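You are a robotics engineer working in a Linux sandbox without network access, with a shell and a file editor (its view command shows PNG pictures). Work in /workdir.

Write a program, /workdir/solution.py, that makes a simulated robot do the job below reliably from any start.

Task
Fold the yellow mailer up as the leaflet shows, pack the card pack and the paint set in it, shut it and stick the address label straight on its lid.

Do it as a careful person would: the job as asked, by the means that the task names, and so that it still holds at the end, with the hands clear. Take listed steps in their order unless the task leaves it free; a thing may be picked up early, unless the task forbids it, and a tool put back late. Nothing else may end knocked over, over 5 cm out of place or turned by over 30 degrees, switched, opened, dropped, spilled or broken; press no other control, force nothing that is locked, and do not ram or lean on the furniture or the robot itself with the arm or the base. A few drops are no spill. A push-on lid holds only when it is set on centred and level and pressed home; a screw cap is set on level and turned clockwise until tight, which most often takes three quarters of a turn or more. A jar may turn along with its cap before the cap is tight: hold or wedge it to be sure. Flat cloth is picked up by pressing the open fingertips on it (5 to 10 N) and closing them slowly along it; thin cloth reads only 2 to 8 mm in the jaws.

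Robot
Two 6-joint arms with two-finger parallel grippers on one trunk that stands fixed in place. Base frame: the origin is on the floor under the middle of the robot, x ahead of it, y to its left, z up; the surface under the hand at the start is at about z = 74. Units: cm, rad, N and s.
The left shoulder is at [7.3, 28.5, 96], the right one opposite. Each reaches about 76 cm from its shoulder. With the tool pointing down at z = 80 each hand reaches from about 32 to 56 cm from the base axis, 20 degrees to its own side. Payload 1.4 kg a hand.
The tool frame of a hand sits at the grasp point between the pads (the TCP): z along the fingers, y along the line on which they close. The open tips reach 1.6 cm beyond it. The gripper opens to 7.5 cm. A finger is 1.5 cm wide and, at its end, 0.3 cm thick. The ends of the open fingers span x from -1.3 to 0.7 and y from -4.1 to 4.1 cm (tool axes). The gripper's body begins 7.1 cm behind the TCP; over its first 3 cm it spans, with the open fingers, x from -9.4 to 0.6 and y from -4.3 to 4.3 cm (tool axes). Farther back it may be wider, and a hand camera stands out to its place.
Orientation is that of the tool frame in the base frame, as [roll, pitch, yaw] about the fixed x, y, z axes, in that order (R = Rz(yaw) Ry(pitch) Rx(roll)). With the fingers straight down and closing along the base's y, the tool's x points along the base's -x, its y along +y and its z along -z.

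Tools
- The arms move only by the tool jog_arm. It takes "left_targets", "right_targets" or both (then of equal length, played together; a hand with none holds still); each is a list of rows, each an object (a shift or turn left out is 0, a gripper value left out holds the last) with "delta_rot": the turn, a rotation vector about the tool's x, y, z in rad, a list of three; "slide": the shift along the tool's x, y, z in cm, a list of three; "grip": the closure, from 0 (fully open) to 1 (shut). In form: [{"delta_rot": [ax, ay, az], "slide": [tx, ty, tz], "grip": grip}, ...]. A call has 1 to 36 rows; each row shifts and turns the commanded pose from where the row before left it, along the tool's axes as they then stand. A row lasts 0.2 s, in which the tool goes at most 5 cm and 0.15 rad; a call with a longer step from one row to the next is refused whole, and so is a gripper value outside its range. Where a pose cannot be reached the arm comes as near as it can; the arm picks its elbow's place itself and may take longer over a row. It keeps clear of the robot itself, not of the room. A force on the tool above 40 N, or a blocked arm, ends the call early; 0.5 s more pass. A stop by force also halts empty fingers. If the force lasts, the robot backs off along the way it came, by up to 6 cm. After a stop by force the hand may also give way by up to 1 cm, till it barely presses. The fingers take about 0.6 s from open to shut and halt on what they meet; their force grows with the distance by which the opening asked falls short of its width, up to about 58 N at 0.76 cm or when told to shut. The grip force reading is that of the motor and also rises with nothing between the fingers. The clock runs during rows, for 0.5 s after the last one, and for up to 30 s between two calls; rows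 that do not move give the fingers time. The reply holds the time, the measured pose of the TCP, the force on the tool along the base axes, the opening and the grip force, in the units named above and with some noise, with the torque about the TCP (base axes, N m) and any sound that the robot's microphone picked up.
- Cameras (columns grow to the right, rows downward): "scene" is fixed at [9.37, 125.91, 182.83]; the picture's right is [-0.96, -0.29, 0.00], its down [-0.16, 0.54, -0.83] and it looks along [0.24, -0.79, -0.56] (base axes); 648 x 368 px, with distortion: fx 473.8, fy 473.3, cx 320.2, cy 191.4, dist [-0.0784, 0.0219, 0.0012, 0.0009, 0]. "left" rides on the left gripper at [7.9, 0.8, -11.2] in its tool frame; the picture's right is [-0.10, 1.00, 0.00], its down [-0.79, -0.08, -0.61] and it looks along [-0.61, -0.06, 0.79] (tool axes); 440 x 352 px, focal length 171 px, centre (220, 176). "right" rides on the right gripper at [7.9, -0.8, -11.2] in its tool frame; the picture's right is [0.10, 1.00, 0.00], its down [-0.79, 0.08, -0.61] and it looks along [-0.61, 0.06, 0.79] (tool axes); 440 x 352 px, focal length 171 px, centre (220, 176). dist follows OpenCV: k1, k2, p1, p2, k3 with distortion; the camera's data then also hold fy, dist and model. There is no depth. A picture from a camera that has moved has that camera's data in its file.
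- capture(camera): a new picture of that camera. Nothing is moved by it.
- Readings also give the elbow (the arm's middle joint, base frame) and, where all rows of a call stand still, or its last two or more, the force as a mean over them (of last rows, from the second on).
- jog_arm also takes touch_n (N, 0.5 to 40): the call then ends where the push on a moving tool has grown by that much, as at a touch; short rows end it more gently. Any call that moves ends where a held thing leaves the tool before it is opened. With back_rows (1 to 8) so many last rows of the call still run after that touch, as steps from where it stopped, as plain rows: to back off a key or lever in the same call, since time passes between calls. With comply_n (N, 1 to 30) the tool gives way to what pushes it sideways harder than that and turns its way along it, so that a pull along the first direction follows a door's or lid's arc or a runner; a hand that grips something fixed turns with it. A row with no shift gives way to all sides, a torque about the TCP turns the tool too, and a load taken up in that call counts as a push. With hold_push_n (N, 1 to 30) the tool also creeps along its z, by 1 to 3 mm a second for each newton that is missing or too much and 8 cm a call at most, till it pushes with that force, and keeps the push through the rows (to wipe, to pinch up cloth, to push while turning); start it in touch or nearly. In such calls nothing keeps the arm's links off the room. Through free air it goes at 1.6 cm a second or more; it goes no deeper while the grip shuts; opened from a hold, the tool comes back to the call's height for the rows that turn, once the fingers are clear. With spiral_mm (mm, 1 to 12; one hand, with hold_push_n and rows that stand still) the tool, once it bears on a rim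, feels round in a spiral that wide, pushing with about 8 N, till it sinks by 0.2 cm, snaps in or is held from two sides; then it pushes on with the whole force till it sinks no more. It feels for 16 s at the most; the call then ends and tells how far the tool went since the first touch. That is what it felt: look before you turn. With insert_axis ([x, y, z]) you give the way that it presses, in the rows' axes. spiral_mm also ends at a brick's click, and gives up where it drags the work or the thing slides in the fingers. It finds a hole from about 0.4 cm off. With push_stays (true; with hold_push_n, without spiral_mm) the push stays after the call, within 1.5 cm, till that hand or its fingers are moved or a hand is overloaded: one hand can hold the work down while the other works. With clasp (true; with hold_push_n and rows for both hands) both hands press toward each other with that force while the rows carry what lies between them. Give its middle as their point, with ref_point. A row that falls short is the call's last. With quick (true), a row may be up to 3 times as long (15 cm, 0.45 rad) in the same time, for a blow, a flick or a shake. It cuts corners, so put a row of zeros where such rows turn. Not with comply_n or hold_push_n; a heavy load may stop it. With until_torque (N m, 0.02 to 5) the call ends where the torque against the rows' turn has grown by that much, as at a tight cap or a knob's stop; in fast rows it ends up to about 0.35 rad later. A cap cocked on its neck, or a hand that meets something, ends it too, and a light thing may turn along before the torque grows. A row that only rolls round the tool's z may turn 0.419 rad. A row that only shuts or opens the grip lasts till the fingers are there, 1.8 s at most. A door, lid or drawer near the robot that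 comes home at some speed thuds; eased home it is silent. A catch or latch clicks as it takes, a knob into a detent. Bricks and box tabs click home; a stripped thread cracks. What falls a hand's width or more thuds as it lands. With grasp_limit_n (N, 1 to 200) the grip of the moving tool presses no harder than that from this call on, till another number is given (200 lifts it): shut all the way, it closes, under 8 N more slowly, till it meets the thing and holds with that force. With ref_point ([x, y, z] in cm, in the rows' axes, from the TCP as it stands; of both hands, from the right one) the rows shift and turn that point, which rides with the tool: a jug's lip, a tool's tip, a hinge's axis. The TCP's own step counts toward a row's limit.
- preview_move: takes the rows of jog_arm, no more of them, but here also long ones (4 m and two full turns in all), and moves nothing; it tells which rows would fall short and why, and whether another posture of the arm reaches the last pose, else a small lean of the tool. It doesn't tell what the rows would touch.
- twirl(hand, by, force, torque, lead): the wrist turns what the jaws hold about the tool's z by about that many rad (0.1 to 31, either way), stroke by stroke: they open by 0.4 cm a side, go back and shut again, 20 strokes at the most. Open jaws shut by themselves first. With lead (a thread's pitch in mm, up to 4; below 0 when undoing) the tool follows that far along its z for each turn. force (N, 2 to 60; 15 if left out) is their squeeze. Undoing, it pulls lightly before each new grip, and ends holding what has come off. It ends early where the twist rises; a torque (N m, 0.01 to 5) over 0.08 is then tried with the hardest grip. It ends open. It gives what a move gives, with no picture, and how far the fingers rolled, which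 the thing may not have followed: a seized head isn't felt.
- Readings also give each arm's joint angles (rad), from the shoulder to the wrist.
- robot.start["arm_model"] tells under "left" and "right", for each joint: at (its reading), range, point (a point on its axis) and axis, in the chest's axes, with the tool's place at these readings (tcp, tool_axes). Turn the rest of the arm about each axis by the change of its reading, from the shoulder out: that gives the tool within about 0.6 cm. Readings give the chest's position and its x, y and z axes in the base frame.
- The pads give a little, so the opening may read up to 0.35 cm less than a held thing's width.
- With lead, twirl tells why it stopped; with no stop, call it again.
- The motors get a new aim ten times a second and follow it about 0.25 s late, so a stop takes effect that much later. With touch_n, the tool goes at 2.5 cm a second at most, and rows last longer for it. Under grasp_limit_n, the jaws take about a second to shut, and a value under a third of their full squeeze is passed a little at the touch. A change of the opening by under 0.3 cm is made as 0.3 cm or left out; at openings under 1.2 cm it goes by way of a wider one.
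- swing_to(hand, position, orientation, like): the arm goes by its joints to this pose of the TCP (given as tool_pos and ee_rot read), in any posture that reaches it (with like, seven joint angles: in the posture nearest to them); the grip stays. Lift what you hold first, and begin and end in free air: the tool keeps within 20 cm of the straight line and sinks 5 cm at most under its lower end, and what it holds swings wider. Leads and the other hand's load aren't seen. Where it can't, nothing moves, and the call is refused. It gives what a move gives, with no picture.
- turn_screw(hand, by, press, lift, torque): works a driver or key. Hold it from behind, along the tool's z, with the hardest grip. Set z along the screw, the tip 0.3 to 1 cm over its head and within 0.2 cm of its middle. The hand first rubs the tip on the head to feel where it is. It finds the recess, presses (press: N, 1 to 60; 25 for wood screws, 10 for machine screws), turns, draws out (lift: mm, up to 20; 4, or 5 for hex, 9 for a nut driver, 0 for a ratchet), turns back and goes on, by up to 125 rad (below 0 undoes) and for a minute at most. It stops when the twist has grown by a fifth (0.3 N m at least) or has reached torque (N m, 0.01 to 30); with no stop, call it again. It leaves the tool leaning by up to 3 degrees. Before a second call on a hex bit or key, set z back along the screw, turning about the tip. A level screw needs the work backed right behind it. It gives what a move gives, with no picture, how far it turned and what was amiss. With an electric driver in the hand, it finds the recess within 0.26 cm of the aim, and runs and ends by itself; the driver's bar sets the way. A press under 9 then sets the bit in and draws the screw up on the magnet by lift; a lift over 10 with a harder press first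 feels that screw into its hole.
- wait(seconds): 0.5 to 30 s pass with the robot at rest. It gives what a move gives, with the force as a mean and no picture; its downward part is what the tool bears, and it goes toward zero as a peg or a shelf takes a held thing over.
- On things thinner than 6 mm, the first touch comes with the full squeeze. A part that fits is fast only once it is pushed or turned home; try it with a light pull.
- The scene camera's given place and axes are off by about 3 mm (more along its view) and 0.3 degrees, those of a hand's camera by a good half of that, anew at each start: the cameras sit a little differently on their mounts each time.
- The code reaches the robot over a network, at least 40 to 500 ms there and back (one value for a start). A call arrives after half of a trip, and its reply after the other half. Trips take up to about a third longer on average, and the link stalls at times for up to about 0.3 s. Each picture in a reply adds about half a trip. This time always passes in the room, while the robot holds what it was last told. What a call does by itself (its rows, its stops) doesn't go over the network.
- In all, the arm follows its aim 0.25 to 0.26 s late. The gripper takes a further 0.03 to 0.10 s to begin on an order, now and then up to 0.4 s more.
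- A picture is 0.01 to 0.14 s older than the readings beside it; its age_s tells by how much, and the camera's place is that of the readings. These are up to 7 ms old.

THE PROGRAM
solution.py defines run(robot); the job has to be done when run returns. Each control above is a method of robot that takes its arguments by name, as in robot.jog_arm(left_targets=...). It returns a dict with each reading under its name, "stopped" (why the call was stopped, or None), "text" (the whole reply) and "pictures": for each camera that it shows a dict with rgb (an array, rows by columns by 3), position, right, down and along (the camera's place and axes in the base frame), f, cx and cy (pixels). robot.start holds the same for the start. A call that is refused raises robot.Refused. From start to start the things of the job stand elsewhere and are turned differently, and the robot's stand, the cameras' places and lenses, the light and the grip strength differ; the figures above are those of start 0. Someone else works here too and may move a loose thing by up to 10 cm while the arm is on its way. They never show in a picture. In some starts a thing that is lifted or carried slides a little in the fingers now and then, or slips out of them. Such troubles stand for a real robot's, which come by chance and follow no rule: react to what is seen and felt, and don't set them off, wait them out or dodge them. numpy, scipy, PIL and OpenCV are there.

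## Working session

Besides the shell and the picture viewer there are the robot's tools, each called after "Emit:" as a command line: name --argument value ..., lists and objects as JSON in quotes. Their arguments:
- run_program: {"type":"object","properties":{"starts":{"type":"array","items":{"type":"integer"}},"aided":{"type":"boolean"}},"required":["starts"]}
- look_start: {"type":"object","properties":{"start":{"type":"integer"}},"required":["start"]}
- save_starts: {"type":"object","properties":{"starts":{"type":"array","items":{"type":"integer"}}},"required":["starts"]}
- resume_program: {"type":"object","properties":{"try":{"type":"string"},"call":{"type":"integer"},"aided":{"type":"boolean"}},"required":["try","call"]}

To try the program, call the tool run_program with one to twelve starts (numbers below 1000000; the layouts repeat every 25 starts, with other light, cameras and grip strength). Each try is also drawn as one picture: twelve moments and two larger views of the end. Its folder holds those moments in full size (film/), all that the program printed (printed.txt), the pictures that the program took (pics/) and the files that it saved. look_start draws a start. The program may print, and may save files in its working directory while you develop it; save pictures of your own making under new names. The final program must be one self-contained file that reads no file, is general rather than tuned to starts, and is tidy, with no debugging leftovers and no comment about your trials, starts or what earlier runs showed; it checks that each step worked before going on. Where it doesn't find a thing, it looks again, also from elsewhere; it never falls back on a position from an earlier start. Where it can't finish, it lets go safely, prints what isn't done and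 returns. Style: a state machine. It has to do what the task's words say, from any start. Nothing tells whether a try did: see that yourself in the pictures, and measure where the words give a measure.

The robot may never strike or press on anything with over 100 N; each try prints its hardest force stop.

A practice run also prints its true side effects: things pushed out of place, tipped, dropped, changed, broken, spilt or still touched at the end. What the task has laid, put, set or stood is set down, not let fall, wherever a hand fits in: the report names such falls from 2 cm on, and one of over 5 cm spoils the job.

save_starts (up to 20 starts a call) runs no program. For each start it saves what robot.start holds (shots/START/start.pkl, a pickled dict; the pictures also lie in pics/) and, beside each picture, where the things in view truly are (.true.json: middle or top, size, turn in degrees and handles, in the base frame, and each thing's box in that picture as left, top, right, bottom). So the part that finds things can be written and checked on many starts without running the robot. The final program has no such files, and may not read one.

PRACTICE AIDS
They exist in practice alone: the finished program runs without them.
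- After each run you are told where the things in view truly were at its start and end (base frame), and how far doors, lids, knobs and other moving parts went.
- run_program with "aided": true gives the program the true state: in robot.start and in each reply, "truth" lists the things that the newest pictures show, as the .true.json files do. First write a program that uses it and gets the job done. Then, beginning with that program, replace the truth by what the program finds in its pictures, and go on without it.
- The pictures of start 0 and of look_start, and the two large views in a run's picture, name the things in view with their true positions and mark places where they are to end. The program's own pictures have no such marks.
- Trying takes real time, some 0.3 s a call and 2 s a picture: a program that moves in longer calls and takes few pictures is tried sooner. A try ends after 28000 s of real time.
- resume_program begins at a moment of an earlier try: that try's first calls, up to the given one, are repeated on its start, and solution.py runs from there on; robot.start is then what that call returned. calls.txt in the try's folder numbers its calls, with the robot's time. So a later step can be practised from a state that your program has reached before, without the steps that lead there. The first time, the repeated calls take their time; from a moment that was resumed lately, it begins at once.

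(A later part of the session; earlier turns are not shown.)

Emit:
run_program --starts '[144,145,146,147,148,149,150,151,152,153,154,155]'

```text
start 144: the program ran to its end; ended at 1201 s after 694 calls; force stops 0; side effects: none; picture: runs/081_start144/film.png
truly, at the start (base frame, cm): yellow mailer middle [33.5, 1.6, 74.1], turned -88.0 degrees; card pack middle [37.7, -39.7, 76.0], turned 29.0 degrees; yellow mailer inside top [33.9, 1.7, 74.3], turned -88.0 degrees; paint set middle [33.5, -30.6, 76.0], turned 22.0 degrees; address label middle [34.5, 36.2, 81.5], turned -107.0 degrees; yellow mailer right inner wall middle [34.2, -17.5, 74.1], turned to 0.0 degrees (shut 90.0, open 0.0); yellow mailer right wall top middle [34.1, -14.1, 74.1], turned to 0.0 degrees (shut 90.0, open 0.0); yellow mailer right outer wall middle [34.0, -10.7, 74.1], turned to -0.0 degrees (shut 90.0, open 0.0); yellow mailer right back ear middle [42.7, -9.6, 74.1], turned to 0.0 degrees (shut 90.0, open 0.0); yellow mailer front wall middle [24.6, 1.3, 74.1], turned to 0.0 degrees (shut 90.0, open 0.0); yellow mailer right front ear middle [25.1, -10.3, 74.1], turned to -0.0 degrees (shut 90.0, open 0.0); yellow mailer left front ear middle [24.2, 12.9, 74.1], turned to -0.0 degrees (shut 90.0, open 0.0); yellow mailer left outer wall middle [33.0, 14.0, 74.1], turned to -0.0 degrees (shut 90.0, open 0.0); small goods board middle [35.6, -35.2, 74.5], turned 25.0 degrees; yellow mailer left wall top middle [32.9, 17.4, 74.1], turned to 0.0 degrees (shut 90.0, open 0.0); yellow mailer back wall middle [42.5, 2.0, 74.1], turned to -0.0 degrees (shut 90.0, open 0.0)
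truly, at the end (base frame, cm): address label middle [42.5, -0.1, 80.2], turned -98.0 degrees; label feeder middle [38.2, 35.1, 77.7], turned -107.0 degrees; small goods board middle [35.6, -35.2, 74.5], turned 25.0 degrees; yellow mailer right wall top middle [41.2, -9.2, 80.3], turned to 81.1 degrees (shut 90.0, open 0.0); yellow mailer right outer wall middle [41.2, -9.6, 77.2], turned to 89.6 degrees (shut 90.0, open 0.0); yellow mailer right inner wall middle [41.3, -8.9, 77.4], turned to 98.2 degrees (shut 90.0, open 0.0); yellow mailer left wall top middle [44.2, 8.6, 80.3], turned to 88.0 degrees (shut 90.0, open 0.0); yellow mailer left outer wall middle [44.3, 8.9, 77.2], turned to 89.6 degrees (shut 90.0, open 0.0); yellow mailer left inner wall middle [44.1, 8.2, 77.3], turned to 91.3 degrees (shut 90.0, open 0.0); folded painting t-shirt middle [37.0, 56.5, 77.1], turned -89.0 degrees; blue ringed brush middle [57.0, -41.2, 76.1], turned -90.0 degrees; folded painting t-shirt middle [38.0, 56.9, 75.0], turned -91.0 degrees; red ringed brush middle [57.0, -44.3, 76.1], turned -90.0 degrees; yellow mailer lid middle [42.8, -0.3, 80.0], turned to 91.2 degrees (shut 90.0, open 0.0); yellow mailer front wall middle [36.9, 0.6, 77.2], turned to 89.3 degrees (shut 90.0, open 0.0); yellow ringed brush middle [57.0, -47.4, 76.1], turned -90.0 degrees
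truly, parts that move: yellow mailer right inner wall turns from 90 (shut) to 0 (open) degrees: 0 at the start, -6.1 to 136.2 on the way, 98.2 at the end; yellow mailer right wall top turns from 90 (shut) to 0 (open) degrees: 0 at the start, -2.3 to 90.2 on the way, 81.1 at the end; yellow mailer right outer wall turns from 90 (shut) to 0 (open) degrees: -0 at the start, -0.1 to 102.9 on the way, 89.6 at the end; yellow mailer right back ear turns from 90 (shut) to 0 (open) degrees: 0 at the start, 0 to 160.7 on the way, 89.5 at the end; yellow mailer front wall turns from 90 (shut) to 0 (open) degrees: 0 at the start, 0 to 146 on the way, 89.3 at the end; yellow mailer right front ear turns from 90 (shut) to 0 (open) degrees: -0 at the start, -26.1 to 161.1 on the way, 89.5 at the end; yellow mailer left front ear turns from 90 (shut) to 0 (open) degrees: -0 at the start, -26.1 to 170.6 on the way, 89.5 at the end; yellow mailer left outer wall turns from 90 (shut) to 0 (open) degrees: -0 at the start, -0.2 to 90.6 on the way, 89.6 at the end
The mailer is folded, packed, shut and labelled.

start 145: the program ran to its end; ended at 1055 s after 678 calls; force stops 0; side effects: none; picture: runs/081_start145/film.png
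truly, at the start (base frame, cm): yellow mailer middle [43.2, -6.2, 74.1], turned -119.0 degrees; card pack middle [43.0, -46.8, 76.0], turned 16.0 degrees; yellow mailer inside top [43.5, -6.4, 74.3], turned -119.0 degrees; paint set middle [41.0, -37.0, 76.0], turned 9.0 degrees; address label middle [41.3, 24.4, 81.5], turned -100.0 degrees; yellow mailer front wall middle [35.3, -2.0, 74.1], turned to 0.0 degrees (shut 90.0, open 0.0); yellow mailer left front ear middle [41.0, 8.2, 74.1], turned to -0.0 degrees (shut 90.0, open 0.0); yellow mailer right front ear middle [29.9, -12.2, 74.1], turned to -0.0 degrees (shut 90.0, open 0.0); yellow mailer right inner wall middle [34.0, -23.0, 74.1], turned to 0.0 degrees (shut 90.0, open 0.0); yellow mailer right wall top middle [35.6, -20.1, 74.1], turned to 0.0 degrees (shut 90.0, open 0.0); yellow mailer right outer wall middle [37.2, -17.1, 74.1], turned to -0.0 degrees (shut 90.0, open 0.0); yellow mailer left outer wall middle [49.1, 4.7, 74.1], turned to -0.0 degrees (shut 90.0, open 0.0); yellow mailer left wall top middle [50.7, 7.6, 74.1], turned to 0.0 degrees (shut 90.0, open 0.0); yellow mailer right back ear middle [45.4, -20.6, 74.1], turned to 0.0 degrees (shut 90.0, open 0.0); label feeder middle [45.0, 23.8, 77.7], turned -100.0 degrees; yellow mailer left inner wall middle [52.3, 10.6, 74.1], turned to 0.0 degrees (shut 90.0, open 0.0)
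truly, at the end (base frame, cm): address label middle [45.6, -5.6, 80.2], turned -92.0 degrees; label feeder middle [45.0, 23.8, 77.7], turned -100.0 degrees; yellow mailer right wall top middle [44.4, -15.0, 80.3], turned to 81.7 degrees (shut 90.0, open 0.0); small goods board middle [42.0, -41.9, 74.5], turned 12.0 degrees; folded painting t-shirt middle [42.0, 46.5, 77.1], turned -89.0 degrees; yellow mailer right outer wall middle [44.4, -15.4, 77.2], turned to 89.6 degrees (shut 90.0, open 0.0); yellow mailer right inner wall middle [44.4, -14.6, 77.3], turned to 97.6 degrees (shut 90.0, open 0.0); folded painting t-shirt middle [43.0, 46.9, 75.0], turned -91.0 degrees; yellow mailer front wall middle [38.8, -5.8, 77.2], turned to 89.3 degrees (shut 90.0, open 0.0); yellow mailer lid middle [44.8, -6.0, 80.0], turned to 91.2 degrees (shut 90.0, open 0.0); yellow mailer left wall top middle [45.1, 3.0, 80.2], turned to 90.8 degrees (shut 90.0, open 0.0); yellow mailer left outer wall middle [45.1, 3.3, 77.2], turned to 89.6 degrees (shut 90.0, open 0.0); yellow mailer left lid wing middle [45.1, 2.2, 77.8], turned to 89.7 degrees (shut 90.0, open 0.0); blue ringed brush middle [62.0, -51.2, 76.1], turned -90.0 degrees; red ringed brush middle [62.0, -54.4, 76.1], turned -90.0 degrees
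truly, parts that move: yellow mailer front wall turns from 90 (shut) to 0 (open) degrees: 0 at the start, 0 to 145.1 on the way, 89.3 at the end; yellow mailer left front ear turns from 90 (shut) to 0 (open) degrees: -0 at the start, -23.7 to 163.8 on the way, 89.5 at the end; yellow mailer right front ear turns from 90 (shut) to 0 (open) degrees: -0 at the start, -23.7 to 172 on the way, 89.5 at the end; yellow mailer right inner wall turns from 90 (shut) to 0 (open) degrees: 0 at the start, -0.2 to 139.8 on the way, 97.6 at the end; yellow mailer right wall top turns from 90 (shut) to 0 (open) degrees: 0 at the start, -2 to 84.4 on the way, 81.7 at the end; yellow mailer right outer wall turns from 90 (shut) to 0 (open) degrees: -0 at the start, -0.2 to 90.5 on the way, 89.6 at the end; yellow mailer left outer wall turns from 90 (shut) to 0 (open) degrees: -0 at the start, -0.3 to 102.5 on the way, 89.6 at the end; yellow mailer left wall top turns from 90 (shut) to 0 (open) degrees: 0 at the start, -2.2 to 93.9 on the way, 90.8 at the end
Could not pack the paint set: the paint set is not between the fingers.
The mailer is folded, packed, shut and labelled.

start 146: the program ran to its end; ended at 1222 s after 714 calls; force stops 1, the hardest at 40 N; side effects: none; picture: runs/081_start146/film.png
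truly, at the start (base frame, cm): yellow mailer middle [44.4, 3.1, 74.2], turned -106.0 degrees; card pack middle [45.2, -24.6, 76.0], turned -84.0 degrees; yellow mailer inside top [44.8, 3.0, 74.3], turned -106.0 degrees; paint set middle [55.2, -24.3, 76.0], turned -91.0 degrees; address label middle [51.1, 39.3, 81.5], turned -77.0 degrees; yellow mailer right inner wall middle [39.3, -15.3, 74.2], turned to -0.0 degrees (shut 90.0, open 0.0); yellow mailer right wall top middle [40.1, -12.1, 74.2], turned to -0.0 degrees (shut 90.0, open 0.0); yellow mailer right outer wall middle [41.1, -8.9, 74.2], turned to 0.0 degrees (shut 90.0, open 0.0); yellow mailer right front ear middle [32.8, -5.7, 74.2], turned to -0.0 degrees (shut 90.0, open 0.0); yellow mailer front wall middle [35.8, 5.5, 74.2], turned to -0.0 degrees (shut 90.0, open 0.0); yellow mailer left front ear middle [39.0, 16.6, 74.2], turned to -0.0 degrees (shut 90.0, open 0.0); small goods board middle [50.2, -24.5, 74.6], turned -88.0 degrees; yellow mailer right back ear middle [49.8, -10.5, 74.1], turned to 0.0 degrees (shut 90.0, open 0.0); yellow mailer left outer wall middle [47.7, 15.0, 74.2], turned to -0.0 degrees (shut 90.0, open 0.0); yellow mailer left wall top middle [48.6, 18.3, 74.2], turned to -0.0 degrees (shut 90.0, open 0.0); yellow mailer left inner wall middle [49.5, 21.5, 74.2], turned to -0.0 degrees (shut 90.0, open 0.0)
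truly, at the end (base frame, cm): address label middle [43.8, 7.4, 80.2], turned -96.0 degrees; yellow mailer left wall top middle [44.4, 16.2, 80.3], turned to 88.4 degrees (shut 90.0, open 0.0); yellow mailer left outer wall middle [44.5, 16.5, 77.2], turned to 89.5 degrees (shut 90.0, open 0.0); yellow mailer left inner wall middle [44.4, 15.8, 77.3], turned to 91.0 degrees (shut 90.0, open 0.0); small goods board middle [50.5, -24.0, 74.5], turned -92.0 degrees; yellow mailer front wall middle [37.5, 7.9, 77.2], turned to 89.3 degrees (shut 90.0, open 0.0); yellow mailer lid middle [43.4, 7.2, 80.0], turned to 91.2 degrees (shut 90.0, open 0.0); label feeder middle [54.8, 40.1, 77.7], turned -77.0 degrees; yellow mailer right wall top middle [42.3, -1.7, 80.3], turned to 88.3 degrees (shut 90.0, open 0.0); yellow mailer right outer wall middle [42.3, -2.1, 77.2], turned to 89.6 degrees (shut 90.0, open 0.0); yellow mailer right inner wall middle [42.3, -1.4, 77.3], turned to 91.0 degrees (shut 90.0, open 0.0); folded painting t-shirt middle [47.0, 61.5, 77.1], turned -89.0 degrees; blue ringed brush middle [67.0, -36.2, 76.1], turned -90.0 degrees; folded painting t-shirt middle [48.0, 61.9, 75.0], turned -91.0 degrees; red ringed brush middle [67.0, -39.3, 76.1], turned -90.0 degrees; yellow ringed brush middle [67.0, -42.4, 76.1], turned -90.0 degrees
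truly, parts that move: yellow mailer right inner wall turns from 90 (shut) to 0 (open) degrees: -0 at the start, -6.2 to 136.5 on the way, 91 at the end; yellow mailer right wall top turns from 90 (shut) to 0 (open) degrees: -0 at the start, -2.2 to 91.9 on the way, 88.3 at the end; yellow mailer right outer wall turns from 90 (shut) to 0 (open) degrees: 0 at the start, -0.2 to 102.7 on the way, 89.6 at the end; yellow mailer right front ear turns from 90 (shut) to 0 (open) degrees: -0 at the start, -25.5 to 160.3 on the way, 89.5 at the end; yellow mailer front wall turns from 90 (shut) to 0 (open) degrees: -0 at the start, -0 to 145.8 on the way, 89.3 at the end; yellow mailer left front ear turns from 90 (shut) to 0 (open) degrees: -0 at the start, -25.5 to 172 on the way, 89.5 at the end; yellow mailer right back ear turns from 90 (shut) to 0 (open) degrees: 0 at the start, 0 to 162.9 on the way, 89.5 at the end; yellow mailer left outer wall turns from 90 (shut) to 0 (open) degrees: -0 at the start, -0.1 to 90.6 on the way, 89.5 at the end
Could not make room to crease: a flap does not come off the table.
The mailer is folded, packed, shut and labelled.

start 147: the program ran to its end; ended at 1112 s after 673 calls; force stops 0; side effects: none; picture: runs/081_start147/film.png
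truly, at the start (base frame, cm): yellow mailer middle [45.4, -14.4, 74.2], turned -66.0 degrees; card pack middle [43.1, -43.5, 76.0], turned -82.0 degrees; yellow mailer inside top [45.8, -14.3, 74.3], turned -66.0 degrees; paint set middle [53.1, -42.9, 76.0], turned -89.0 degrees; address label middle [52.4, 24.4, 81.5], turned -69.0 degrees; yellow mailer left front ear middle [32.7, -7.3, 74.1], turned to 0.0 degrees (shut 90.0, open 0.0); yellow mailer left inner wall middle [37.8, 3.1, 74.2], turned to -0.0 degrees (shut 90.0, open 0.0); yellow mailer right front ear middle [42.0, -28.6, 74.1], turned to -0.0 degrees (shut 90.0, open 0.0); yellow mailer left wall top middle [39.1, 0.1, 74.2], turned to -0.0 degrees (shut 90.0, open 0.0); yellow mailer left outer wall middle [40.5, -3.0, 74.2], turned to -0.0 degrees (shut 90.0, open 0.0); small goods board middle [48.1, -43.2, 74.6], turned -86.0 degrees; yellow mailer right wall top middle [51.7, -28.9, 74.2], turned to -0.0 degrees (shut 90.0, open 0.0); yellow mailer front wall middle [37.3, -18.0, 74.1], turned to 0.0 degrees (shut 90.0, open 0.0); yellow mailer right inner wall middle [53.1, -31.9, 74.1], turned to -0.0 degrees (shut 90.0, open 0.0); yellow mailer right outer wall middle [50.4, -25.8, 74.2], turned to 0.0 degrees (shut 90.0, open 0.0); yellow mailer left back ear middle [48.9, -0.2, 74.2], turned to 0.0 degrees (shut 90.0, open 0.0)
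truly, at the end (base frame, cm): address label middle [45.7, 1.2, 80.2], turned -86.0 degrees; yellow mailer left wall top middle [44.5, 9.9, 80.3], turned to 88.1 degrees (shut 90.0, open 0.0); small goods board middle [48.1, -43.5, 74.5], turned -87.0 degrees; yellow mailer left outer wall middle [44.5, 10.3, 77.2], turned to 89.6 degrees (shut 90.0, open 0.0); yellow mailer right wall top middle [45.7, -8.1, 80.3], turned to 81.5 degrees (shut 90.0, open 0.0); label feeder middle [55.9, 25.8, 77.7], turned -69.0 degrees; yellow mailer left inner wall middle [44.6, 9.6, 77.3], turned to 91.2 degrees (shut 90.0, open 0.0); folded painting t-shirt middle [52.0, 46.5, 77.1], turned -89.0 degrees; yellow mailer right outer wall middle [45.8, -8.4, 77.2], turned to 89.6 degrees (shut 90.0, open 0.0); yellow mailer right inner wall middle [45.7, -7.7, 77.3], turned to 97.7 degrees (shut 90.0, open 0.0); folded painting t-shirt middle [53.0, 46.9, 75.0], turned -91.0 degrees; yellow mailer front wall middle [39.2, 0.5, 77.2], turned to 89.2 degrees (shut 90.0, open 0.0); yellow mailer lid middle [45.2, 0.9, 80.0], turned to 91.1 degrees (shut 90.0, open 0.0)
truly, parts that move: yellow mailer left front ear turns from 90 (shut) to 0 (open) degrees: 0 at the start, -19.4 to 160.2 on the way, 89.5 at the end; yellow mailer left inner wall turns from 90 (shut) to 0 (open) degrees: -0 at the start, -0 to 131.4 on the way, 91.2 at the end; yellow mailer right front ear turns from 90 (shut) to 0 (open) degrees: -0 at the start, -19.4 to 168 on the way, 89.5 at the end; yellow mailer left wall top turns from 90 (shut) to 0 (open) degrees: -0 at the start, -2 to 89.9 on the way, 88.1 at the end; yellow mailer left outer wall turns from 90 (shut) to 0 (open) degrees: -0 at the start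, -0.3 to 103.5 on the way, 89.6 at the end; yellow mailer right wall top turns from 90 (shut) to 0 (open) degrees: -0 at the start, -2.2 to 89.3 on the way, 81.5 at the end; yellow mailer front wall turns from 90 (shut) to 0 (open) degrees: 0 at the start, 0 to 143.6 on the way, 89.2 at the end; yellow mailer right inner wall turns from 90 (shut) to 0 (open) degrees: -0 at the start, -0.3 to 140.9 on the way, 97.7 at the end
Could not crease the front wall: a flap does not come off the table.
The mailer is folded, packed, shut and labelled.

start 148: the program ran to its end; ended at 1125 s after 678 calls; force stops 0; side effects: none; picture: runs/081_start148/film.png
truly, at the start (base frame, cm): yellow mailer middle [27.9, -4.4, 74.1], turned -97.0 degrees; card pack middle [35.9, -39.3, 76.0], turned 155.0 degrees; yellow mailer inside top [28.3, -4.5, 74.3], turned -97.0 degrees; paint set middle [31.0, -48.1, 76.0], turned 148.0 degrees; address label middle [41.7, 22.4, 81.5], turned -59.0 degrees; yellow mailer left outer wall middle [29.3, 7.9, 74.1], turned to -0.0 degrees (shut 90.0, open 0.0); yellow mailer front wall middle [19.0, -3.4, 74.1], turned to -0.0 degrees (shut 90.0, open 0.0); yellow mailer left front ear middle [20.5, 8.2, 74.1], turned to -0.0 degrees (shut 90.0, open 0.0); yellow mailer left wall top middle [29.7, 11.3, 74.1], turned to 0.0 degrees (shut 90.0, open 0.0); yellow mailer back wall middle [36.8, -5.5, 74.1], turned to -0.0 degrees (shut 90.0, open 0.0); yellow mailer left back ear middle [38.0, 6.1, 74.1], turned to 0.0 degrees (shut 90.0, open 0.0); yellow mailer left inner wall middle [30.1, 14.6, 74.1], turned to 0.0 degrees (shut 90.0, open 0.0); yellow mailer right inner wall middle [25.6, -23.4, 74.1],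 turned to 0.0 degrees (shut 90.0, open 0.0); yellow mailer right outer wall middle [26.4, -16.7, 74.1], turned to -0.0 degrees (shut 90.0, open 0.0); yellow mailer right wall top middle [26.0, -20.1, 74.1], turned to 0.0 degrees (shut 90.0, open 0.0); yellow mailer right front ear middle [17.7, -14.9, 74.1], turned to -0.0 degrees (shut 90.0, open 0.0)
truly, at the end (base frame, cm): address label middle [42.3, -9.1, 80.2], turned -91.0 degrees; yellow mailer right wall top middle [42.4, -18.0, 80.3], turned to 85.7 degrees (shut 90.0, open 0.0); yellow mailer right outer wall middle [42.4, -18.3, 77.2], turned to 89.6 degrees (shut 90.0, open 0.0); label feeder middle [45.0, 24.3, 77.7], turned -59.0 degrees; yellow mailer right inner wall middle [42.4, -17.6, 77.3], turned to 93.6 degrees (shut 90.0, open 0.0); folded painting t-shirt middle [37.0, 46.5, 77.1], turned -89.0 degrees; small goods board middle [33.5, -43.7, 74.5], turned 151.0 degrees; folded painting t-shirt middle [38.0, 46.9, 75.0], turned -91.0 degrees; yellow mailer lid middle [42.5, -9.0, 80.0], turned to 91.2 degrees (shut 90.0, open 0.0); yellow mailer front wall middle [36.6, -8.9, 77.2], turned to 89.3 degrees (shut 90.0, open 0.0); yellow mailer back wall middle [48.3, -9.0, 77.2], turned to 91.1 degrees (shut 90.0, open 0.0); yellow mailer left wall top middle [42.6, 0.0, 80.3], turned to 89.1 degrees (shut 90.0, open 0.0); yellow mailer left lid wing middle [42.6, -0.9, 77.8], turned to 92.1 degrees (shut 90.0, open 0.0); yellow mailer left inner wall middle [42.6, -0.4, 77.3], turned to 90.2 degrees (shut 90.0, open 0.0); yellow mailer left outer wall middle [42.6, 0.4, 77.2], turned to 89.6 degrees (shut 90.0, open 0.0); blue ringed brush middle [57.0, -51.2, 76.1], turned -90.0 degrees
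truly, parts that move: yellow mailer left outer wall turns from 90 (shut) to 0 (open) degrees: -0 at the start, -0.2 to 102.6 on the way, 89.6 at the end; yellow mailer front wall turns from 90 (shut) to 0 (open) degrees: -0 at the start, -0 to 145.5 on the way, 89.3 at the end; yellow mailer left front ear turns from 90 (shut) to 0 (open) degrees: -0 at the start, -24.8 to 161.1 on the way, 89.5 at the end; yellow mailer left wall top turns from 90 (shut) to 0 (open) degrees: 0 at the start, -2.4 to 92.6 on the way, 89.1 at the end; yellow mailer back wall turns from 90 (shut) to 0 (open) degrees: -0 at the start, -0.2 to 92.3 on the way, 91.1 at the end; yellow mailer left back ear turns from 90 (shut) to 0 (open) degrees: 0 at the start, 0 to 162.3 on the way, 89.5 at the end; yellow mailer left inner wall turns from 90 (shut) to 0 (open) degrees: 0 at the start, 0 to 136.9 on the way, 90.2 at the end; yellow mailer right inner wall turns from 90 (shut) to 0 (open) degrees: 0 at the start, -0.1 to 139.5 on the way, 93.6 at the end
The mailer is folded, packed, shut and labelled.

start 149: the program ran to its end; ended at 1365 s after 655 calls; force stops 0; side effects: none; picture: runs/081_start149/film.png
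truly, at the start (base frame, cm): yellow mailer middle [40.6, 3.6, 74.1], turned -108.0 degrees; card pack middle [39.2, -36.7, 76.0], turned 11.0 degrees; yellow mailer inside top [41.0, 3.4, 74.3], turned -108.0 degrees; paint set middle [38.1, -26.8, 76.0], turned 4.0 degrees; address label middle [48.6, 37.5, 81.5], turned -98.0 degrees; yellow mailer front wall middle [32.1, 6.3, 74.1], turned to 0.0 degrees (shut 90.0, open 0.0); yellow mailer left front ear middle [35.8, 17.3, 74.1], turned to -0.0 degrees (shut 90.0, open 0.0); yellow mailer left outer wall middle [44.4, 15.4, 74.1], turned to -0.0 degrees (shut 90.0, open 0.0); yellow mailer right front ear middle [28.6, -4.7, 74.1], turned to -0.0 degrees (shut 90.0, open 0.0); yellow mailer left wall top middle [45.5, 18.6, 74.1], turned to 0.0 degrees (shut 90.0, open 0.0); yellow mailer left inner wall middle [46.5, 21.8, 74.1], turned to 0.0 degrees (shut 90.0, open 0.0); yellow mailer right outer wall middle [36.8, -8.2, 74.1], turned to -0.0 degrees (shut 90.0, open 0.0); yellow mailer back wall middle [49.1, 0.8, 74.1], turned to -0.0 degrees (shut 90.0, open 0.0); yellow mailer right inner wall middle [34.7, -14.6, 74.1], turned to 0.0 degrees (shut 90.0, open 0.0); yellow mailer right wall top middle [35.7, -11.4, 74.1], turned to 0.0 degrees (shut 90.0, open 0.0); yellow mailer left back ear middle [52.6, 11.9, 74.1], turned to 0.0 degrees (shut 90.0, open 0.0)
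truly, at the end (base frame, cm): address label middle [43.1, 4.5, 80.2], turned -92.0 degrees; small goods board middle [38.7, -31.8, 74.5], turned 7.0 degrees; yellow mailer left wall top middle [43.5, 13.4, 80.3], turned to 88.2 degrees (shut 90.0, open 0.0); yellow mailer left outer wall middle [43.5, 13.7, 77.2], turned to 89.5 degrees (shut 90.0, open 0.0); yellow mailer left inner wall middle [43.5, 13.0, 77.3], turned to 91.2 degrees (shut 90.0, open 0.0); label feeder middle [52.4, 37.0, 77.7], turned -98.0 degrees; yellow mailer right wall top middle [42.7, -4.7, 80.3], turned to 87.7 degrees (shut 90.0, open 0.0); yellow mailer front wall middle [37.2, 4.6, 77.2], turned to 89.3 degrees (shut 90.0, open 0.0); yellow mailer lid middle [43.1, 4.3, 80.0], turned to 91.1 degrees (shut 90.0, open 0.0); yellow mailer right outer wall middle [42.7, -5.0, 77.2], turned to 89.6 degrees (shut 90.0, open 0.0); yellow mailer right inner wall middle [42.7, -4.3, 77.3], turned to 91.6 degrees (shut 90.0, open 0.0); folded painting t-shirt middle [47.0, 56.6, 77.1], turned -89.0 degrees; yellow mailer back wall middle [48.9, 4.1, 77.2], turned to 91.1 degrees (shut 90.0, open 0.0); folded painting t-shirt middle [48.0, 57.0, 75.0], turned -91.0 degrees; blue ringed brush middle [67.0, -41.2, 76.1], turned -90.0 degrees; red ringed brush middle [67.0, -44.3, 76.1], turned -90.0 degrees
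truly, parts that move: yellow mailer front wall turns from 90 (shut) to 0 (open) degrees: 0 at the start, 0 to 145 on the way, 89.3 at the end; yellow mailer left front ear turns from 90 (shut) to 0 (open) degrees: -0 at the start, -23.5 to 170.2 on the way, 89.5 at the end; yellow mailer left outer wall turns from 90 (shut) to 0 (open) degrees: -0 at the start, -0.2 to 90.6 on the way, 89.5 at the end; yellow mailer right front ear turns from 90 (shut) to 0 (open) degrees: -0 at the start, -23.5 to 158.2 on the way, 89.5 at the end; yellow mailer left wall top turns from 90 (shut) to 0 (open) degrees: 0 at the start, -2.2 to 90.2 on the way, 88.2 at the end; yellow mailer left inner wall turns from 90 (shut) to 0 (open) degrees: 0 at the start, -0.4 to 139.6 on the way, 91.2 at the end; yellow mailer right outer wall turns from 90 (shut) to 0 (open) degrees: -0 at the start, -0.2 to 99.7 on the way, 89.6 at the end; yellow mailer back wall turns from 90 (shut) to 0 (open) degrees: -0 at the start, -1.4 to 92.4 on the way, 91.1 at the end
The mailer is folded, packed, shut and labelled.

start 150: the program ran to its end; ended at 1239 s after 800 calls; force stops 0; side effects: none; picture: runs/081_start150/film.png
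truly, at the start (base frame, cm): yellow mailer middle [45.9, -10.2, 74.1], turned -168.0 degrees; card pack middle [36.8, -51.2, 76.0], turned -77.0 degrees; yellow mailer inside top [46.0, -10.5, 74.3], turned -168.0 degrees; paint set middle [46.7, -49.7, 76.0], turned -84.0 degrees; address label middle [38.2, 21.8, 81.5], turned -115.0 degrees; yellow mailer right front ear middle [32.7, -4.0, 74.1], turned to -0.0 degrees (shut 90.0, open 0.0); yellow mailer right wall top middle [30.5, -13.5, 74.1], turned to -0.0 degrees (shut 90.0, open 0.0); yellow mailer right inner wall middle [27.2, -14.2, 74.1], turned to -0.0 degrees (shut 90.0, open 0.0); yellow mailer right outer wall middle [33.8, -12.8, 74.1], turned to -0.0 degrees (shut 90.0, open 0.0); yellow mailer front wall middle [44.1, -1.4, 74.1], turned to 0.0 degrees (shut 90.0, open 0.0); label feeder middle [41.6, 20.1, 77.7], turned -115.0 degrees; yellow mailer right back ear middle [36.4, -21.2, 74.1], turned to 0.0 degrees (shut 90.0, open 0.0); small goods board middle [41.8, -50.4, 74.5], turned -81.0 degrees; yellow mailer back wall middle [47.8, -18.9, 74.1], turned to -0.0 degrees (shut 90.0, open 0.0); yellow mailer left front ear middle [55.4, 0.9, 74.1], turned to -0.0 degrees (shut 90.0, open 0.0); yellow mailer left outer wall middle [58.1, -7.5, 74.1], turned to -0.0 degrees (shut 90.0, open 0.0)
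truly, at the end (base frame, cm): address label middle [40.0, -7.9, 80.2], turned -95.0 degrees; yellow mailer right wall top middle [39.4, -17.1, 80.3], turned to 81.2 degrees (shut 90.0, open 0.0); label feeder middle [41.6, 20.1, 77.7], turned -115.0 degrees; yellow mailer right outer wall middle [39.3, -17.4, 77.2], turned to 89.6 degrees (shut 90.0, open 0.0); yellow mailer right inner wall middle [39.4, -16.7, 77.4], turned to 98.1 degrees (shut 90.0, open 0.0); folded painting t-shirt middle [47.0, 41.5, 77.1], turned -89.0 degrees; yellow mailer lid middle [40.3, -8.1, 80.0], turned to 91.1 degrees (shut 90.0, open 0.0); folded painting t-shirt middle [48.0, 41.9, 75.0], turned -91.0 degrees; yellow mailer front wall middle [34.3, -7.5, 77.2], turned to 89.2 degrees (shut 90.0, open 0.0); small goods board middle [41.8, -50.4, 74.5], turned -81.0 degrees; yellow mailer left wall top middle [41.1, 0.9, 80.2], turned to 92.0 degrees (shut 90.0, open 0.0); yellow mailer left outer wall middle [41.2, 1.2, 77.2], turned to 89.6 degrees (shut 90.0, open 0.0); yellow mailer left inner wall middle [41.1, 0.5, 77.2], turned to 87.4 degrees (shut 90.0, open 0.0)
truly, parts that move: yellow mailer right front ear turns from 90 (shut) to 0 (open) degrees: -0 at the start, -15.9 to 160 on the way, 89.5 at the end; yellow mailer right wall top turns from 90 (shut) to 0 (open) degrees: -0 at the start, -2.3 to 89.8 on the way, 81.2 at the end; yellow mailer right inner wall turns from 90 (shut) to 0 (open) degrees: -0 at the start, -0 to 139.4 on the way, 98.1 at the end; yellow mailer right outer wall turns from 90 (shut) to 0 (open) degrees: -0 at the start, -0.2 to 90.5 on the way, 89.6 at the end; yellow mailer front wall turns from 90 (shut) to 0 (open) degrees: 0 at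 the start, 0 to 142.2 on the way, 89.2 at the end; yellow mailer right back ear turns from 90 (shut) to 0 (open) degrees: 0 at the start, 0 to 172 on the way, 89.5 at the end; yellow mailer back wall turns from 90 (shut) to 0 (open) degrees: -0 at the start, -1.3 to 92.3 on the way, 91.2 at the end; yellow mailer left front ear turns from 90 (shut) to 0 (open) degrees: -0 at the start, -15.9 to 157 on the way, 89.5 at the end
Could not make room to crease: a flap does not come off the table.
The mailer is folded, packed, shut and labelled.

start 151: the program ran to its end; ended at 991 s after 629 calls; force stops 0; side effects: none; picture: runs/081_start151/film.png
truly, at the start (base frame, cm): yellow mailer middle [36.7, 1.4, 74.1], turned -88.0 degrees; card pack middle [44.5, -31.8, 76.0], turned -172.0 degrees; yellow mailer inside top [37.1, 1.4, 74.3], turned -88.0 degrees; paint set middle [45.1, -41.8, 76.0], turned -179.0 degrees; address label middle [42.7, 30.3, 81.5], turned -73.0 degrees; yellow mailer left front ear middle [27.6, 12.8, 74.1], turned to -0.0 degrees (shut 90.0, open 0.0); yellow mailer left outer wall middle [36.4, 13.8, 74.1], turned to -0.0 degrees (shut 90.0, open 0.0); yellow mailer left wall top middle [36.3, 17.2, 74.1], turned to 0.0 degrees (shut 90.0, open 0.0); yellow mailer front wall middle [27.8, 1.2, 74.1], turned to 0.0 degrees (shut 90.0, open 0.0); yellow mailer left inner wall middle [36.2, 20.5, 74.1], turned to 0.0 degrees (shut 90.0, open 0.0); yellow mailer left back ear middle [45.2, 13.3, 74.1], turned to 0.0 degrees (shut 90.0, open 0.0); yellow mailer back wall middle [45.7, 1.7, 74.1], turned to -0.0 degrees (shut 90.0, open 0.0); yellow mailer right front ear middle [28.2, -10.4, 74.1], turned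 to -0.0 degrees (shut 90.0, open 0.0); yellow mailer right outer wall middle [37.1, -11.0, 74.1], turned to -0.0 degrees (shut 90.0, open 0.0); yellow mailer left lid wing middle [54.3, 12.4, 74.1], turned to 0.0 degrees (shut 90.0, open 0.0); label feeder middle [46.3, 31.5, 77.7], turned -73.0 degrees
truly, at the end (base frame, cm): address label middle [41.6, 1.9, 80.2], turned -91.0 degrees; label feeder middle [46.3, 31.5, 77.7], turned -73.0 degrees; small goods board middle [44.8, -36.8, 74.5], turned -176.0 degrees; yellow mailer right wall top middle [41.1, -7.9, 80.3], turned to 88.6 degrees (shut 90.0, open 0.0); yellow mailer left wall top middle [41.4, 10.1, 80.3], turned to 88.2 degrees (shut 90.0, open 0.0); yellow mailer right outer wall middle [41.1, -8.3, 77.2], turned to 89.6 degrees (shut 90.0, open 0.0); folded painting t-shirt middle [42.0, 51.5, 77.1], turned -89.0 degrees; yellow mailer right inner wall middle [41.1, -7.5, 77.3], turned to 90.8 degrees (shut 90.0, open 0.0); yellow mailer left outer wall middle [41.4, 10.4, 77.2], turned to 89.5 degrees (shut 90.0, open 0.0); yellow mailer left inner wall middle [41.4, 9.7, 77.3], turned to 91.1 degrees (shut 90.0, open 0.0); folded painting t-shirt middle [43.0, 51.9, 75.0], turned -91.0 degrees; yellow mailer lid middle [41.3, 1.1, 80.0], turned to 91.2 degrees (shut 90.0, open 0.0); yellow mailer front wall middle [35.3, 1.2, 77.2], turned to 89.3 degrees (shut 90.0, open 0.0); blue ringed brush middle [62.0, -46.2, 76.1], turned -90.0 degrees; red ringed brush middle [62.0, -49.3, 76.1], turned -90.0 degrees; yellow ringed brush middle [62.0, -52.4, 76.1], turned -90.0 degrees
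truly, parts that move: yellow mailer left front ear turns from 90 (shut) to 0 (open) degrees: -0 at the start, -28.1 to 171.6 on the way, 89.5 at the end; yellow mailer left outer wall turns from 90 (shut) to 0 (open) degrees: -0 at the start, -0.1 to 90.6 on the way, 89.5 at the end; yellow mailer left wall top turns from 90 (shut) to 0 (open) degrees: 0 at the start, -2.2 to 90 on the way, 88.2 at the end; yellow mailer front wall turns from 90 (shut) to 0 (open) degrees: 0 at the start, 0 to 147.2 on the way, 89.3 at the end; yellow mailer left inner wall turns from 90 (shut) to 0 (open) degrees: 0 at the start, 0 to 139.2 on the way, 91.1 at the end; yellow mailer left back ear turns from 90 (shut) to 0 (open) degrees: 0 at the start, 0 to 172 on the way, 89.5 at the end; yellow mailer back wall turns from 90 (shut) to 0 (open) degrees: -0 at the start, -2.2 to 92.4 on the way, 91.1 at the end; yellow mailer right front ear turns from 90 (shut) to 0 (open) degrees: -0 at the start, -28.1 to 160.5 on the way, 89.5 at the end
The mailer is folded, packed, shut and labelled.

start 152: the program ran to its end; ended at 1092 s after 665 calls; force stops 0; side effects: none; picture: runs/081_start152/film.png
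truly, at the start (base frame, cm): yellow mailer middle [48.1, -11.2, 74.2], turned -112.0 degrees; card pack middle [39.3, -39.4, 76.0], turned -136.0 degrees; yellow mailer inside top [48.5, -11.4, 74.3], turned -112.0 degrees; paint set middle [45.8, -47.0, 76.0], turned -143.0 degrees; address label middle [44.7, 23.5, 81.5], turned -79.0 degrees; yellow mailer right inner wall middle [40.8, -28.9, 74.1], turned to -0.0 degrees (shut 90.0, open 0.0); yellow mailer right front ear middle [35.5, -18.6, 74.2], turned to -0.0 degrees (shut 90.0, open 0.0); yellow mailer right wall top middle [42.1, -25.8, 74.2], turned to -0.0 degrees (shut 90.0, open 0.0); yellow mailer right outer wall middle [43.4, -22.7, 74.2], turned to 0.0 degrees (shut 90.0, open 0.0); yellow mailer front wall middle [39.8, -7.9, 74.2], turned to -0.0 degrees (shut 90.0, open 0.0); yellow mailer left front ear middle [44.3, 2.8, 74.2], turned to -0.0 degrees (shut 90.0, open 0.0); small goods board middle [42.6, -43.2, 74.6], turned -140.0 degrees; yellow mailer right back ear middle [51.8, -25.3, 74.1], turned to 0.0 degrees (shut 90.0, open 0.0); yellow mailer left outer wall middle [52.8, 0.2, 74.2], turned to -0.0 degrees (shut 90.0, open 0.0); yellow mailer left wall top middle [54.1, 3.4, 74.2], turned to -0.0 degrees (shut 90.0, open 0.0); yellow mailer back wall middle [56.4, -14.7, 74.1], turned to 0.0 degrees (shut 90.0, open 0.0)
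truly, at the end (base frame, cm): address label middle [45.0, -7.0, 80.2], turned -88.0 degrees; yellow mailer right wall top middle [44.9, -16.2, 80.3], turned to 83.9 degrees (shut 90.0, open 0.0); label feeder middle [48.4, 24.3, 77.7], turned -79.0 degrees; yellow mailer right outer wall middle [44.9, -16.5, 77.2], turned to 89.6 degrees (shut 90.0, open 0.0); yellow mailer right inner wall middle [44.9, -15.8, 77.3], turned to 95.4 degrees (shut 90.0, open 0.0); small goods board middle [44.3, -43.0, 74.5], turned -149.0 degrees; folded painting t-shirt middle [47.0, 46.5, 77.1], turned -89.0 degrees; yellow mailer front wall middle [38.6, -7.4, 77.2], turned to 89.2 degrees (shut 90.0, open 0.0); yellow mailer lid middle [44.6, -7.2, 80.0], turned to 91.1 degrees (shut 90.0, open 0.0); folded painting t-shirt middle [48.0, 46.9, 75.0], turned -91.0 degrees; yellow mailer left wall top middle [44.2, 1.8, 80.2], turned to 90.8 degrees (shut 90.0, open 0.0); yellow mailer left outer wall middle [44.2, 2.2, 77.2], turned to 89.6 degrees (shut 90.0, open 0.0); yellow mailer left inner wall middle [44.2, 1.5, 77.2], turned to 88.5 degrees (shut 90.0, open 0.0)
truly, parts that move: yellow mailer right inner wall turns from 90 (shut) to 0 (open) degrees: -0 at the start, -0.1 to 139.1 on the way, 95.4 at the end; yellow mailer right front ear turns from 90 (shut) to 0 (open) degrees: -0 at the start, -20.1 to 170.5 on the way, 89.5 at the end; yellow mailer right wall top turns from 90 (shut) to 0 (open) degrees: -0 at the start, -2.2 to 89.2 on the way, 83.9 at the end; yellow mailer right outer wall turns from 90 (shut) to 0 (open) degrees: 0 at the start, -0.1 to 90.6 on the way, 89.6 at the end; yellow mailer front wall turns from 90 (shut) to 0 (open) degrees: -0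 at the start, -0 to 143.9 on the way, 89.2 at the end; yellow mailer left front ear turns from 90 (shut) to 0 (open) degrees: -0 at the start, -20.1 to 160.3 on the way, 89.5 at the end; yellow mailer right back ear turns from 90 (shut) to 0 (open) degrees: 0 at the start, 0 to 163.7 on the way, 89.5 at the end; yellow mailer left outer wall turns from 90 (shut) to 0 (open) degrees: -0 at the start, -0.2 to 103 on the way, 89.6 at the end
The mailer is folded, packed, shut and labelled.

start 153: the program ran to its end; ended at 1131 s after 705 calls; force stops 1, the hardest at 40 N; side effects: none; picture: runs/081_start153/film.png
truly, at the start (base frame, cm): yellow mailer middle [36.5, -7.1, 74.1], turned -32.0 degrees; card pack middle [33.6, -36.0, 76.0], turned -171.0 degrees; yellow mailer inside top [36.7, -6.8, 74.3], turned -32.0 degrees; paint set middle [34.4, -45.9, 76.0], turned -178.0 degrees; address label middle [35.0, 31.7, 81.5], turned -122.0 degrees; yellow mailer left outer wall middle [26.0, -0.6, 74.1], turned to -0.0 degrees (shut 90.0, open 0.0); yellow mailer left wall top middle [23.1, 1.2, 74.1], turned to 0.0 degrees (shut 90.0, open 0.0); yellow mailer left back ear middle [31.3, 6.5, 74.1], turned to 0.0 degrees (shut 90.0, open 0.0); yellow mailer left inner wall middle [20.2, 2.9, 74.1], turned to 0.0 degrees (shut 90.0, open 0.0); yellow mailer left front ear middle [22.0, -8.5, 74.1], turned to -0.0 degrees (shut 90.0, open 0.0); yellow mailer left lid wing middle [37.0, 13.6, 74.1], turned to 0.0 degrees (shut 90.0, open 0.0); yellow mailer back wall middle [41.2, 0.5, 74.1], turned to -0.0 degrees (shut 90.0, open 0.0); yellow mailer front wall middle [31.8, -14.7, 74.1], turned to 0.0 degrees (shut 90.0, open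 0.0); yellow mailer lid middle [45.8, 8.0, 74.1], turned to -0.0 degrees (shut 90.0, open 0.0); yellow mailer right front ear middle [41.8, -20.7, 74.1], turned to -0.0 degrees (shut 90.0, open 0.0); small goods board middle [34.0, -41.0, 74.5], turned -175.0 degrees
truly, at the end (base frame, cm): address label middle [42.0, 5.8, 80.2], turned -93.0 degrees; label feeder middle [38.2, 29.6, 77.7], turned -122.0 degrees; small goods board middle [34.0, -41.0, 74.5], turned -175.0 degrees; yellow mailer left wall top middle [41.9, 14.4, 80.3], turned to 86.3 degrees (shut 90.0, open 0.0); yellow mailer left outer wall middle [41.9, 14.7, 77.2], turned to 89.6 degrees (shut 90.0, open 0.0); yellow mailer left inner wall middle [41.9, 14.0, 77.3], turned to 93.0 degrees (shut 90.0, open 0.0); folded painting t-shirt middle [37.0, 51.5, 77.1], turned -89.0 degrees; folded painting t-shirt middle [38.0, 51.9, 75.0], turned -91.0 degrees; yellow mailer front wall middle [35.7, 5.6, 77.2], turned to 89.3 degrees (shut 90.0, open 0.0); yellow mailer lid middle [41.6, 5.4, 80.0], turned to 91.2 degrees (shut 90.0, open 0.0); yellow mailer right wall top middle [41.3, -3.7, 80.3], turned to 87.9 degrees (shut 90.0, open 0.0); yellow mailer right outer wall middle [41.2, -4.0, 77.2], turned to 89.6 degrees (shut 90.0, open 0.0); yellow mailer right inner wall middle [41.3, -3.3, 77.3], turned to 91.5 degrees (shut 90.0, open 0.0); blue ringed brush middle [57.0, -46.2, 76.1], turned -90.0 degrees; red ringed brush middle [57.0, -49.3, 76.1], turned -90.0 degrees; yellow ringed brush middle [57.0, -52.4, 76.1], turned -90.0 degrees
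truly, parts that move: yellow mailer left outer wall turns from 90 (shut) to 0 (open) degrees: -0 at the start, -0.2 to 101.3 on the way, 89.6 at the end; yellow mailer left wall top turns from 90 (shut) to 0 (open) degrees: 0 at the start, -1.6 to 88 on the way, 86.3 at the end; yellow mailer left back ear turns from 90 (shut) to 0 (open) degrees: 0 at the start, 0 to 168.1 on the way, 89.5 at the end; yellow mailer left inner wall turns from 90 (shut) to 0 (open) degrees: 0 at the start, 0 to 136.7 on the way, 93 at the end; yellow mailer left front ear turns from 90 (shut) to 0 (open) degrees: -0 at the start, -27.9 to 172 on the way, 89.5 at the end; yellow mailer left lid wing turns from 90 (shut) to 0 (open) degrees: 0 at the start, 0 to 167.6 on the way, 91.2 at the end; yellow mailer back wall turns from 90 (shut) to 0 (open) degrees: -0 at the start, -2.9 to 92.4 on the way, 91.1 at the end; yellow mailer front wall turns from 90 (shut) to 0 (open) degrees: 0 at the start, 0 to 147.1 on the way, 89.3 at the end
The mailer is folded, packed, shut and labelled.

start 154: the program ran to its end; ended at 1302 s after 673 calls; force stops 0; side effects: none; picture: runs/081_start154/film.png
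truly, at the start (base frame, cm): yellow mailer middle [36.9, -1.1, 74.1], turned -111.0 degrees; card pack middle [43.5, -38.3, 76.0], turned 16.0 degrees; yellow mailer inside top [37.3, -1.2, 74.3], turned -111.0 degrees; paint set middle [41.5, -28.5, 76.0], turned 9.0 degrees; address label middle [46.3, 36.0, 81.5], turned -122.0 degrees; yellow mailer front wall middle [28.6, 2.1, 74.1], turned to 0.0 degrees (shut 90.0, open 0.0); yellow mailer right inner wall middle [30.0, -18.9, 74.1], turned to 0.0 degrees (shut 90.0, open 0.0); yellow mailer right wall top middle [31.2, -15.8, 74.1], turned to 0.0 degrees (shut 90.0, open 0.0); yellow mailer left front ear middle [32.8, 12.9, 74.1], turned to -0.0 degrees (shut 90.0, open 0.0); yellow mailer right outer wall middle [32.4, -12.7, 74.1], turned to -0.0 degrees (shut 90.0, open 0.0); yellow mailer right front ear middle [24.5, -8.8, 74.1], turned to -0.0 degrees (shut 90.0, open 0.0); yellow mailer left outer wall middle [41.4, 10.5, 74.1], turned to -0.0 degrees (shut 90.0, open 0.0); yellow mailer right back ear middle [41.0, -15.1, 74.1], turned to 0.0 degrees (shut 90.0, open 0.0); yellow mailer left wall top middle [42.6, 13.6, 74.1], turned to 0.0 degrees (shut 90.0, open 0.0); yellow mailer left inner wall middle [43.8, 16.7, 74.1], turned to 0.0 degrees (shut 90.0, open 0.0); yellow mailer back wall middle [45.3, -4.3, 74.1], turned to -0.0 degrees (shut 90.0, open 0.0)
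truly, at the end (base frame, cm): address label middle [41.0, -1.1, 80.2], turned -101.0 degrees; small goods board middle [42.5, -33.4, 74.5], turned 12.0 degrees; label feeder middle [49.5, 34.0, 77.7], turned -122.0 degrees; yellow mailer right wall top middle [38.8, -10.0, 80.3], turned to 87.1 degrees (shut 90.0, open 0.0); yellow mailer right outer wall middle [38.8, -10.3, 77.2], turned to 89.6 degrees (shut 90.0, open 0.0); yellow mailer left wall top middle [42.8, 7.6, 80.3], turned to 81.8 degrees (shut 90.0, open 0.0); yellow mailer right inner wall middle [38.9, -9.6, 77.3], turned to 92.2 degrees (shut 90.0, open 0.0); yellow mailer left outer wall middle [42.9, 8.0, 77.2], turned to 89.6 degrees (shut 90.0, open 0.0); yellow mailer left inner wall middle [42.7, 7.3, 77.3], turned to 97.4 degrees (shut 90.0, open 0.0); folded painting t-shirt middle [42.0, 56.5, 77.1], turned -89.0 degrees; yellow mailer front wall middle [35.0, 0.2, 77.2], turned to 89.3 degrees (shut 90.0, open 0.0); yellow mailer lid middle [40.9, -1.2, 80.0], turned to 91.1 degrees (shut 90.0, open 0.0); folded painting t-shirt middle [43.0, 56.9, 75.0], turned -91.0 degrees; blue ringed brush middle [62.0, -41.2, 76.1], turned -90.0 degrees; red ringed brush middle [62.0, -44.3, 76.1], turned -90.0 degrees; yellow ringed brush middle [62.0, -47.4, 76.1], turned -90.0 degrees
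truly, parts that move: yellow mailer front wall turns from 90 (shut) to 0 (open) degrees: 0 at the start, 0 to 148.2 on the way, 89.3 at the end; yellow mailer right inner wall turns from 90 (shut) to 0 (open) degrees: 0 at the start, 0 to 139.4 on the way, 92.2 at the end; yellow mailer right wall top turns from 90 (shut) to 0 (open) degrees: 0 at the start, -2.2 to 90.3 on the way, 87.1 at the end; yellow mailer left front ear turns from 90 (shut) to 0 (open) degrees: -0 at the start, -31.7 to 163.7 on the way, 89.5 at the end; yellow mailer right outer wall turns from 90 (shut) to 0 (open) degrees: -0 at the start, -0.1 to 90.6 on the way, 89.6 at the end; yellow mailer right front ear turns from 90 (shut) to 0 (open) degrees: -0 at the start, -31.7 to 164.2 on the way, 89.5 at the end; yellow mailer left outer wall turns from 90 (shut) to 0 (open) degrees: -0 at the start, -0.2 to 103.9 on the way, 89.6 at the end; yellow mailer right back ear turns from 90 (shut) to 0 (open) degrees: 0 at the start, 0 to 170.5 on the way, 89.5 at the end
The mailer is folded, packed, shut and labelled.

start 155: the program ran to its end; ended at 1118 s after 678 calls; force stops 0; side effects: none; picture: runs/081_start155/film.png
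truly, at the start (base frame, cm): yellow mailer middle [43.7, -10.3, 74.1], turned -114.0 degrees; card pack middle [47.5, -42.8, 76.0], turned -72.0 degrees; yellow mailer inside top [44.1, -10.4, 74.3], turned -114.0 degrees; paint set middle [57.3, -40.4, 76.0], turned -79.0 degrees; address label middle [48.3, 19.3, 81.5], turned -87.0 degrees; yellow mailer front wall middle [35.6, -6.6, 74.1], turned to 0.0 degrees (shut 90.0, open 0.0); yellow mailer left front ear middle [40.4, 3.9, 74.1], turned to -0.0 degrees (shut 90.0, open 0.0); yellow mailer right front ear middle [30.9, -17.3, 74.1], turned to -0.0 degrees (shut 90.0, open 0.0); yellow mailer left outer wall middle [48.8, 1.0, 74.1], turned to -0.0 degrees (shut 90.0, open 0.0); yellow mailer left wall top middle [50.2, 4.1, 74.1], turned to 0.0 degrees (shut 90.0, open 0.0); yellow mailer left inner wall middle [51.5, 7.2, 74.1], turned to 0.0 degrees (shut 90.0, open 0.0); yellow mailer right outer wall middle [38.6, -21.6, 74.1], turned to -0.0 degrees (shut 90.0, open 0.0); label feeder middle [52.1, 19.5, 77.7], turned -87.0 degrees; yellow mailer right wall top middle [37.2, -24.7, 74.1], turned to 0.0 degrees (shut 90.0, open 0.0); yellow mailer back wall middle [51.9, -13.9, 74.1], turned to -0.0 degrees (shut 90.0, open 0.0); yellow mailer left back ear middle [56.5, -3.3, 74.1], turned to 0.0 degrees (shut 90.0, open 0.0)
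truly, at the end (base frame, cm): address label middle [44.4, -11.1, 80.2], turned -75.0 degrees; yellow mailer right wall top middle [46.8, -20.3, 80.3], turned to 87.7 degrees (shut 90.0, open 0.0); yellow mailer right lid wing middle [46.6, -19.6, 77.8], turned to 89.0 degrees (shut 90.0, open 0.0); yellow mailer right outer wall middle [46.8, -20.6, 77.2], turned to 89.5 degrees (shut 90.0, open 0.0); yellow mailer front wall middle [38.8, -13.0, 77.2], turned to 89.3 degrees (shut 90.0, open 0.0); folded painting t-shirt middle [47.0, 41.5, 77.1], turned -89.0 degrees; yellow mailer lid middle [44.6, -11.6, 80.0], turned to 91.2 degrees (shut 90.0, open 0.0); folded painting t-shirt middle [48.0, 41.9, 75.0], turned -91.0 degrees; label feeder middle [52.1, 19.5, 77.7], turned -87.0 degrees; small goods board middle [52.4, -41.6, 74.5], turned -76.0 degrees; yellow mailer left wall top middle [42.4, -2.8, 80.3], turned to 89.8 degrees (shut 90.0, open 0.0); yellow mailer left inner wall middle [42.5, -3.2, 77.3], turned to 89.6 degrees (shut 90.0, open 0.0); yellow mailer left outer wall middle [42.4, -2.5, 77.2], turned to 89.5 degrees (shut 90.0, open 0.0)
truly, parts that move: yellow mailer front wall turns from 90 (shut) to 0 (open) degrees: 0 at the start, 0 to 144.2 on the way, 89.3 at the end; yellow mailer left front ear turns from 90 (shut) to 0 (open) degrees: -0 at the start, -20.9 to 158.1 on the way, 89.5 at the end; yellow mailer right front ear turns from 90 (shut) to 0 (open) degrees: -0 at the start, -20.9 to 166.5 on the way, 89.5 at the end; yellow mailer left outer wall turns from 90 (shut) to 0 (open) degrees: -0 at the start, -0.2 to 101.5 on the way, 89.5 at the end; yellow mailer left wall top turns from 90 (shut) to 0 (open) degrees: 0 at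 the start, -2.1 to 92.5 on the way, 89.8 at the end; yellow mailer left inner wall turns from 90 (shut) to 0 (open) degrees: 0 at the start, -4.5 to 139.4 on the way, 89.6 at the end; yellow mailer right outer wall turns from 90 (shut) to 0 (open) degrees: -0 at the start, -0.2 to 90.5 on the way, 89.5 at the end; yellow mailer right wall top turns from 90 (shut) to 0 (open) degrees: 0 at the start, -2.3 to 90.2 on the way, 87.7 at the end
The mailer is folded, packed, shut and labelled.
```

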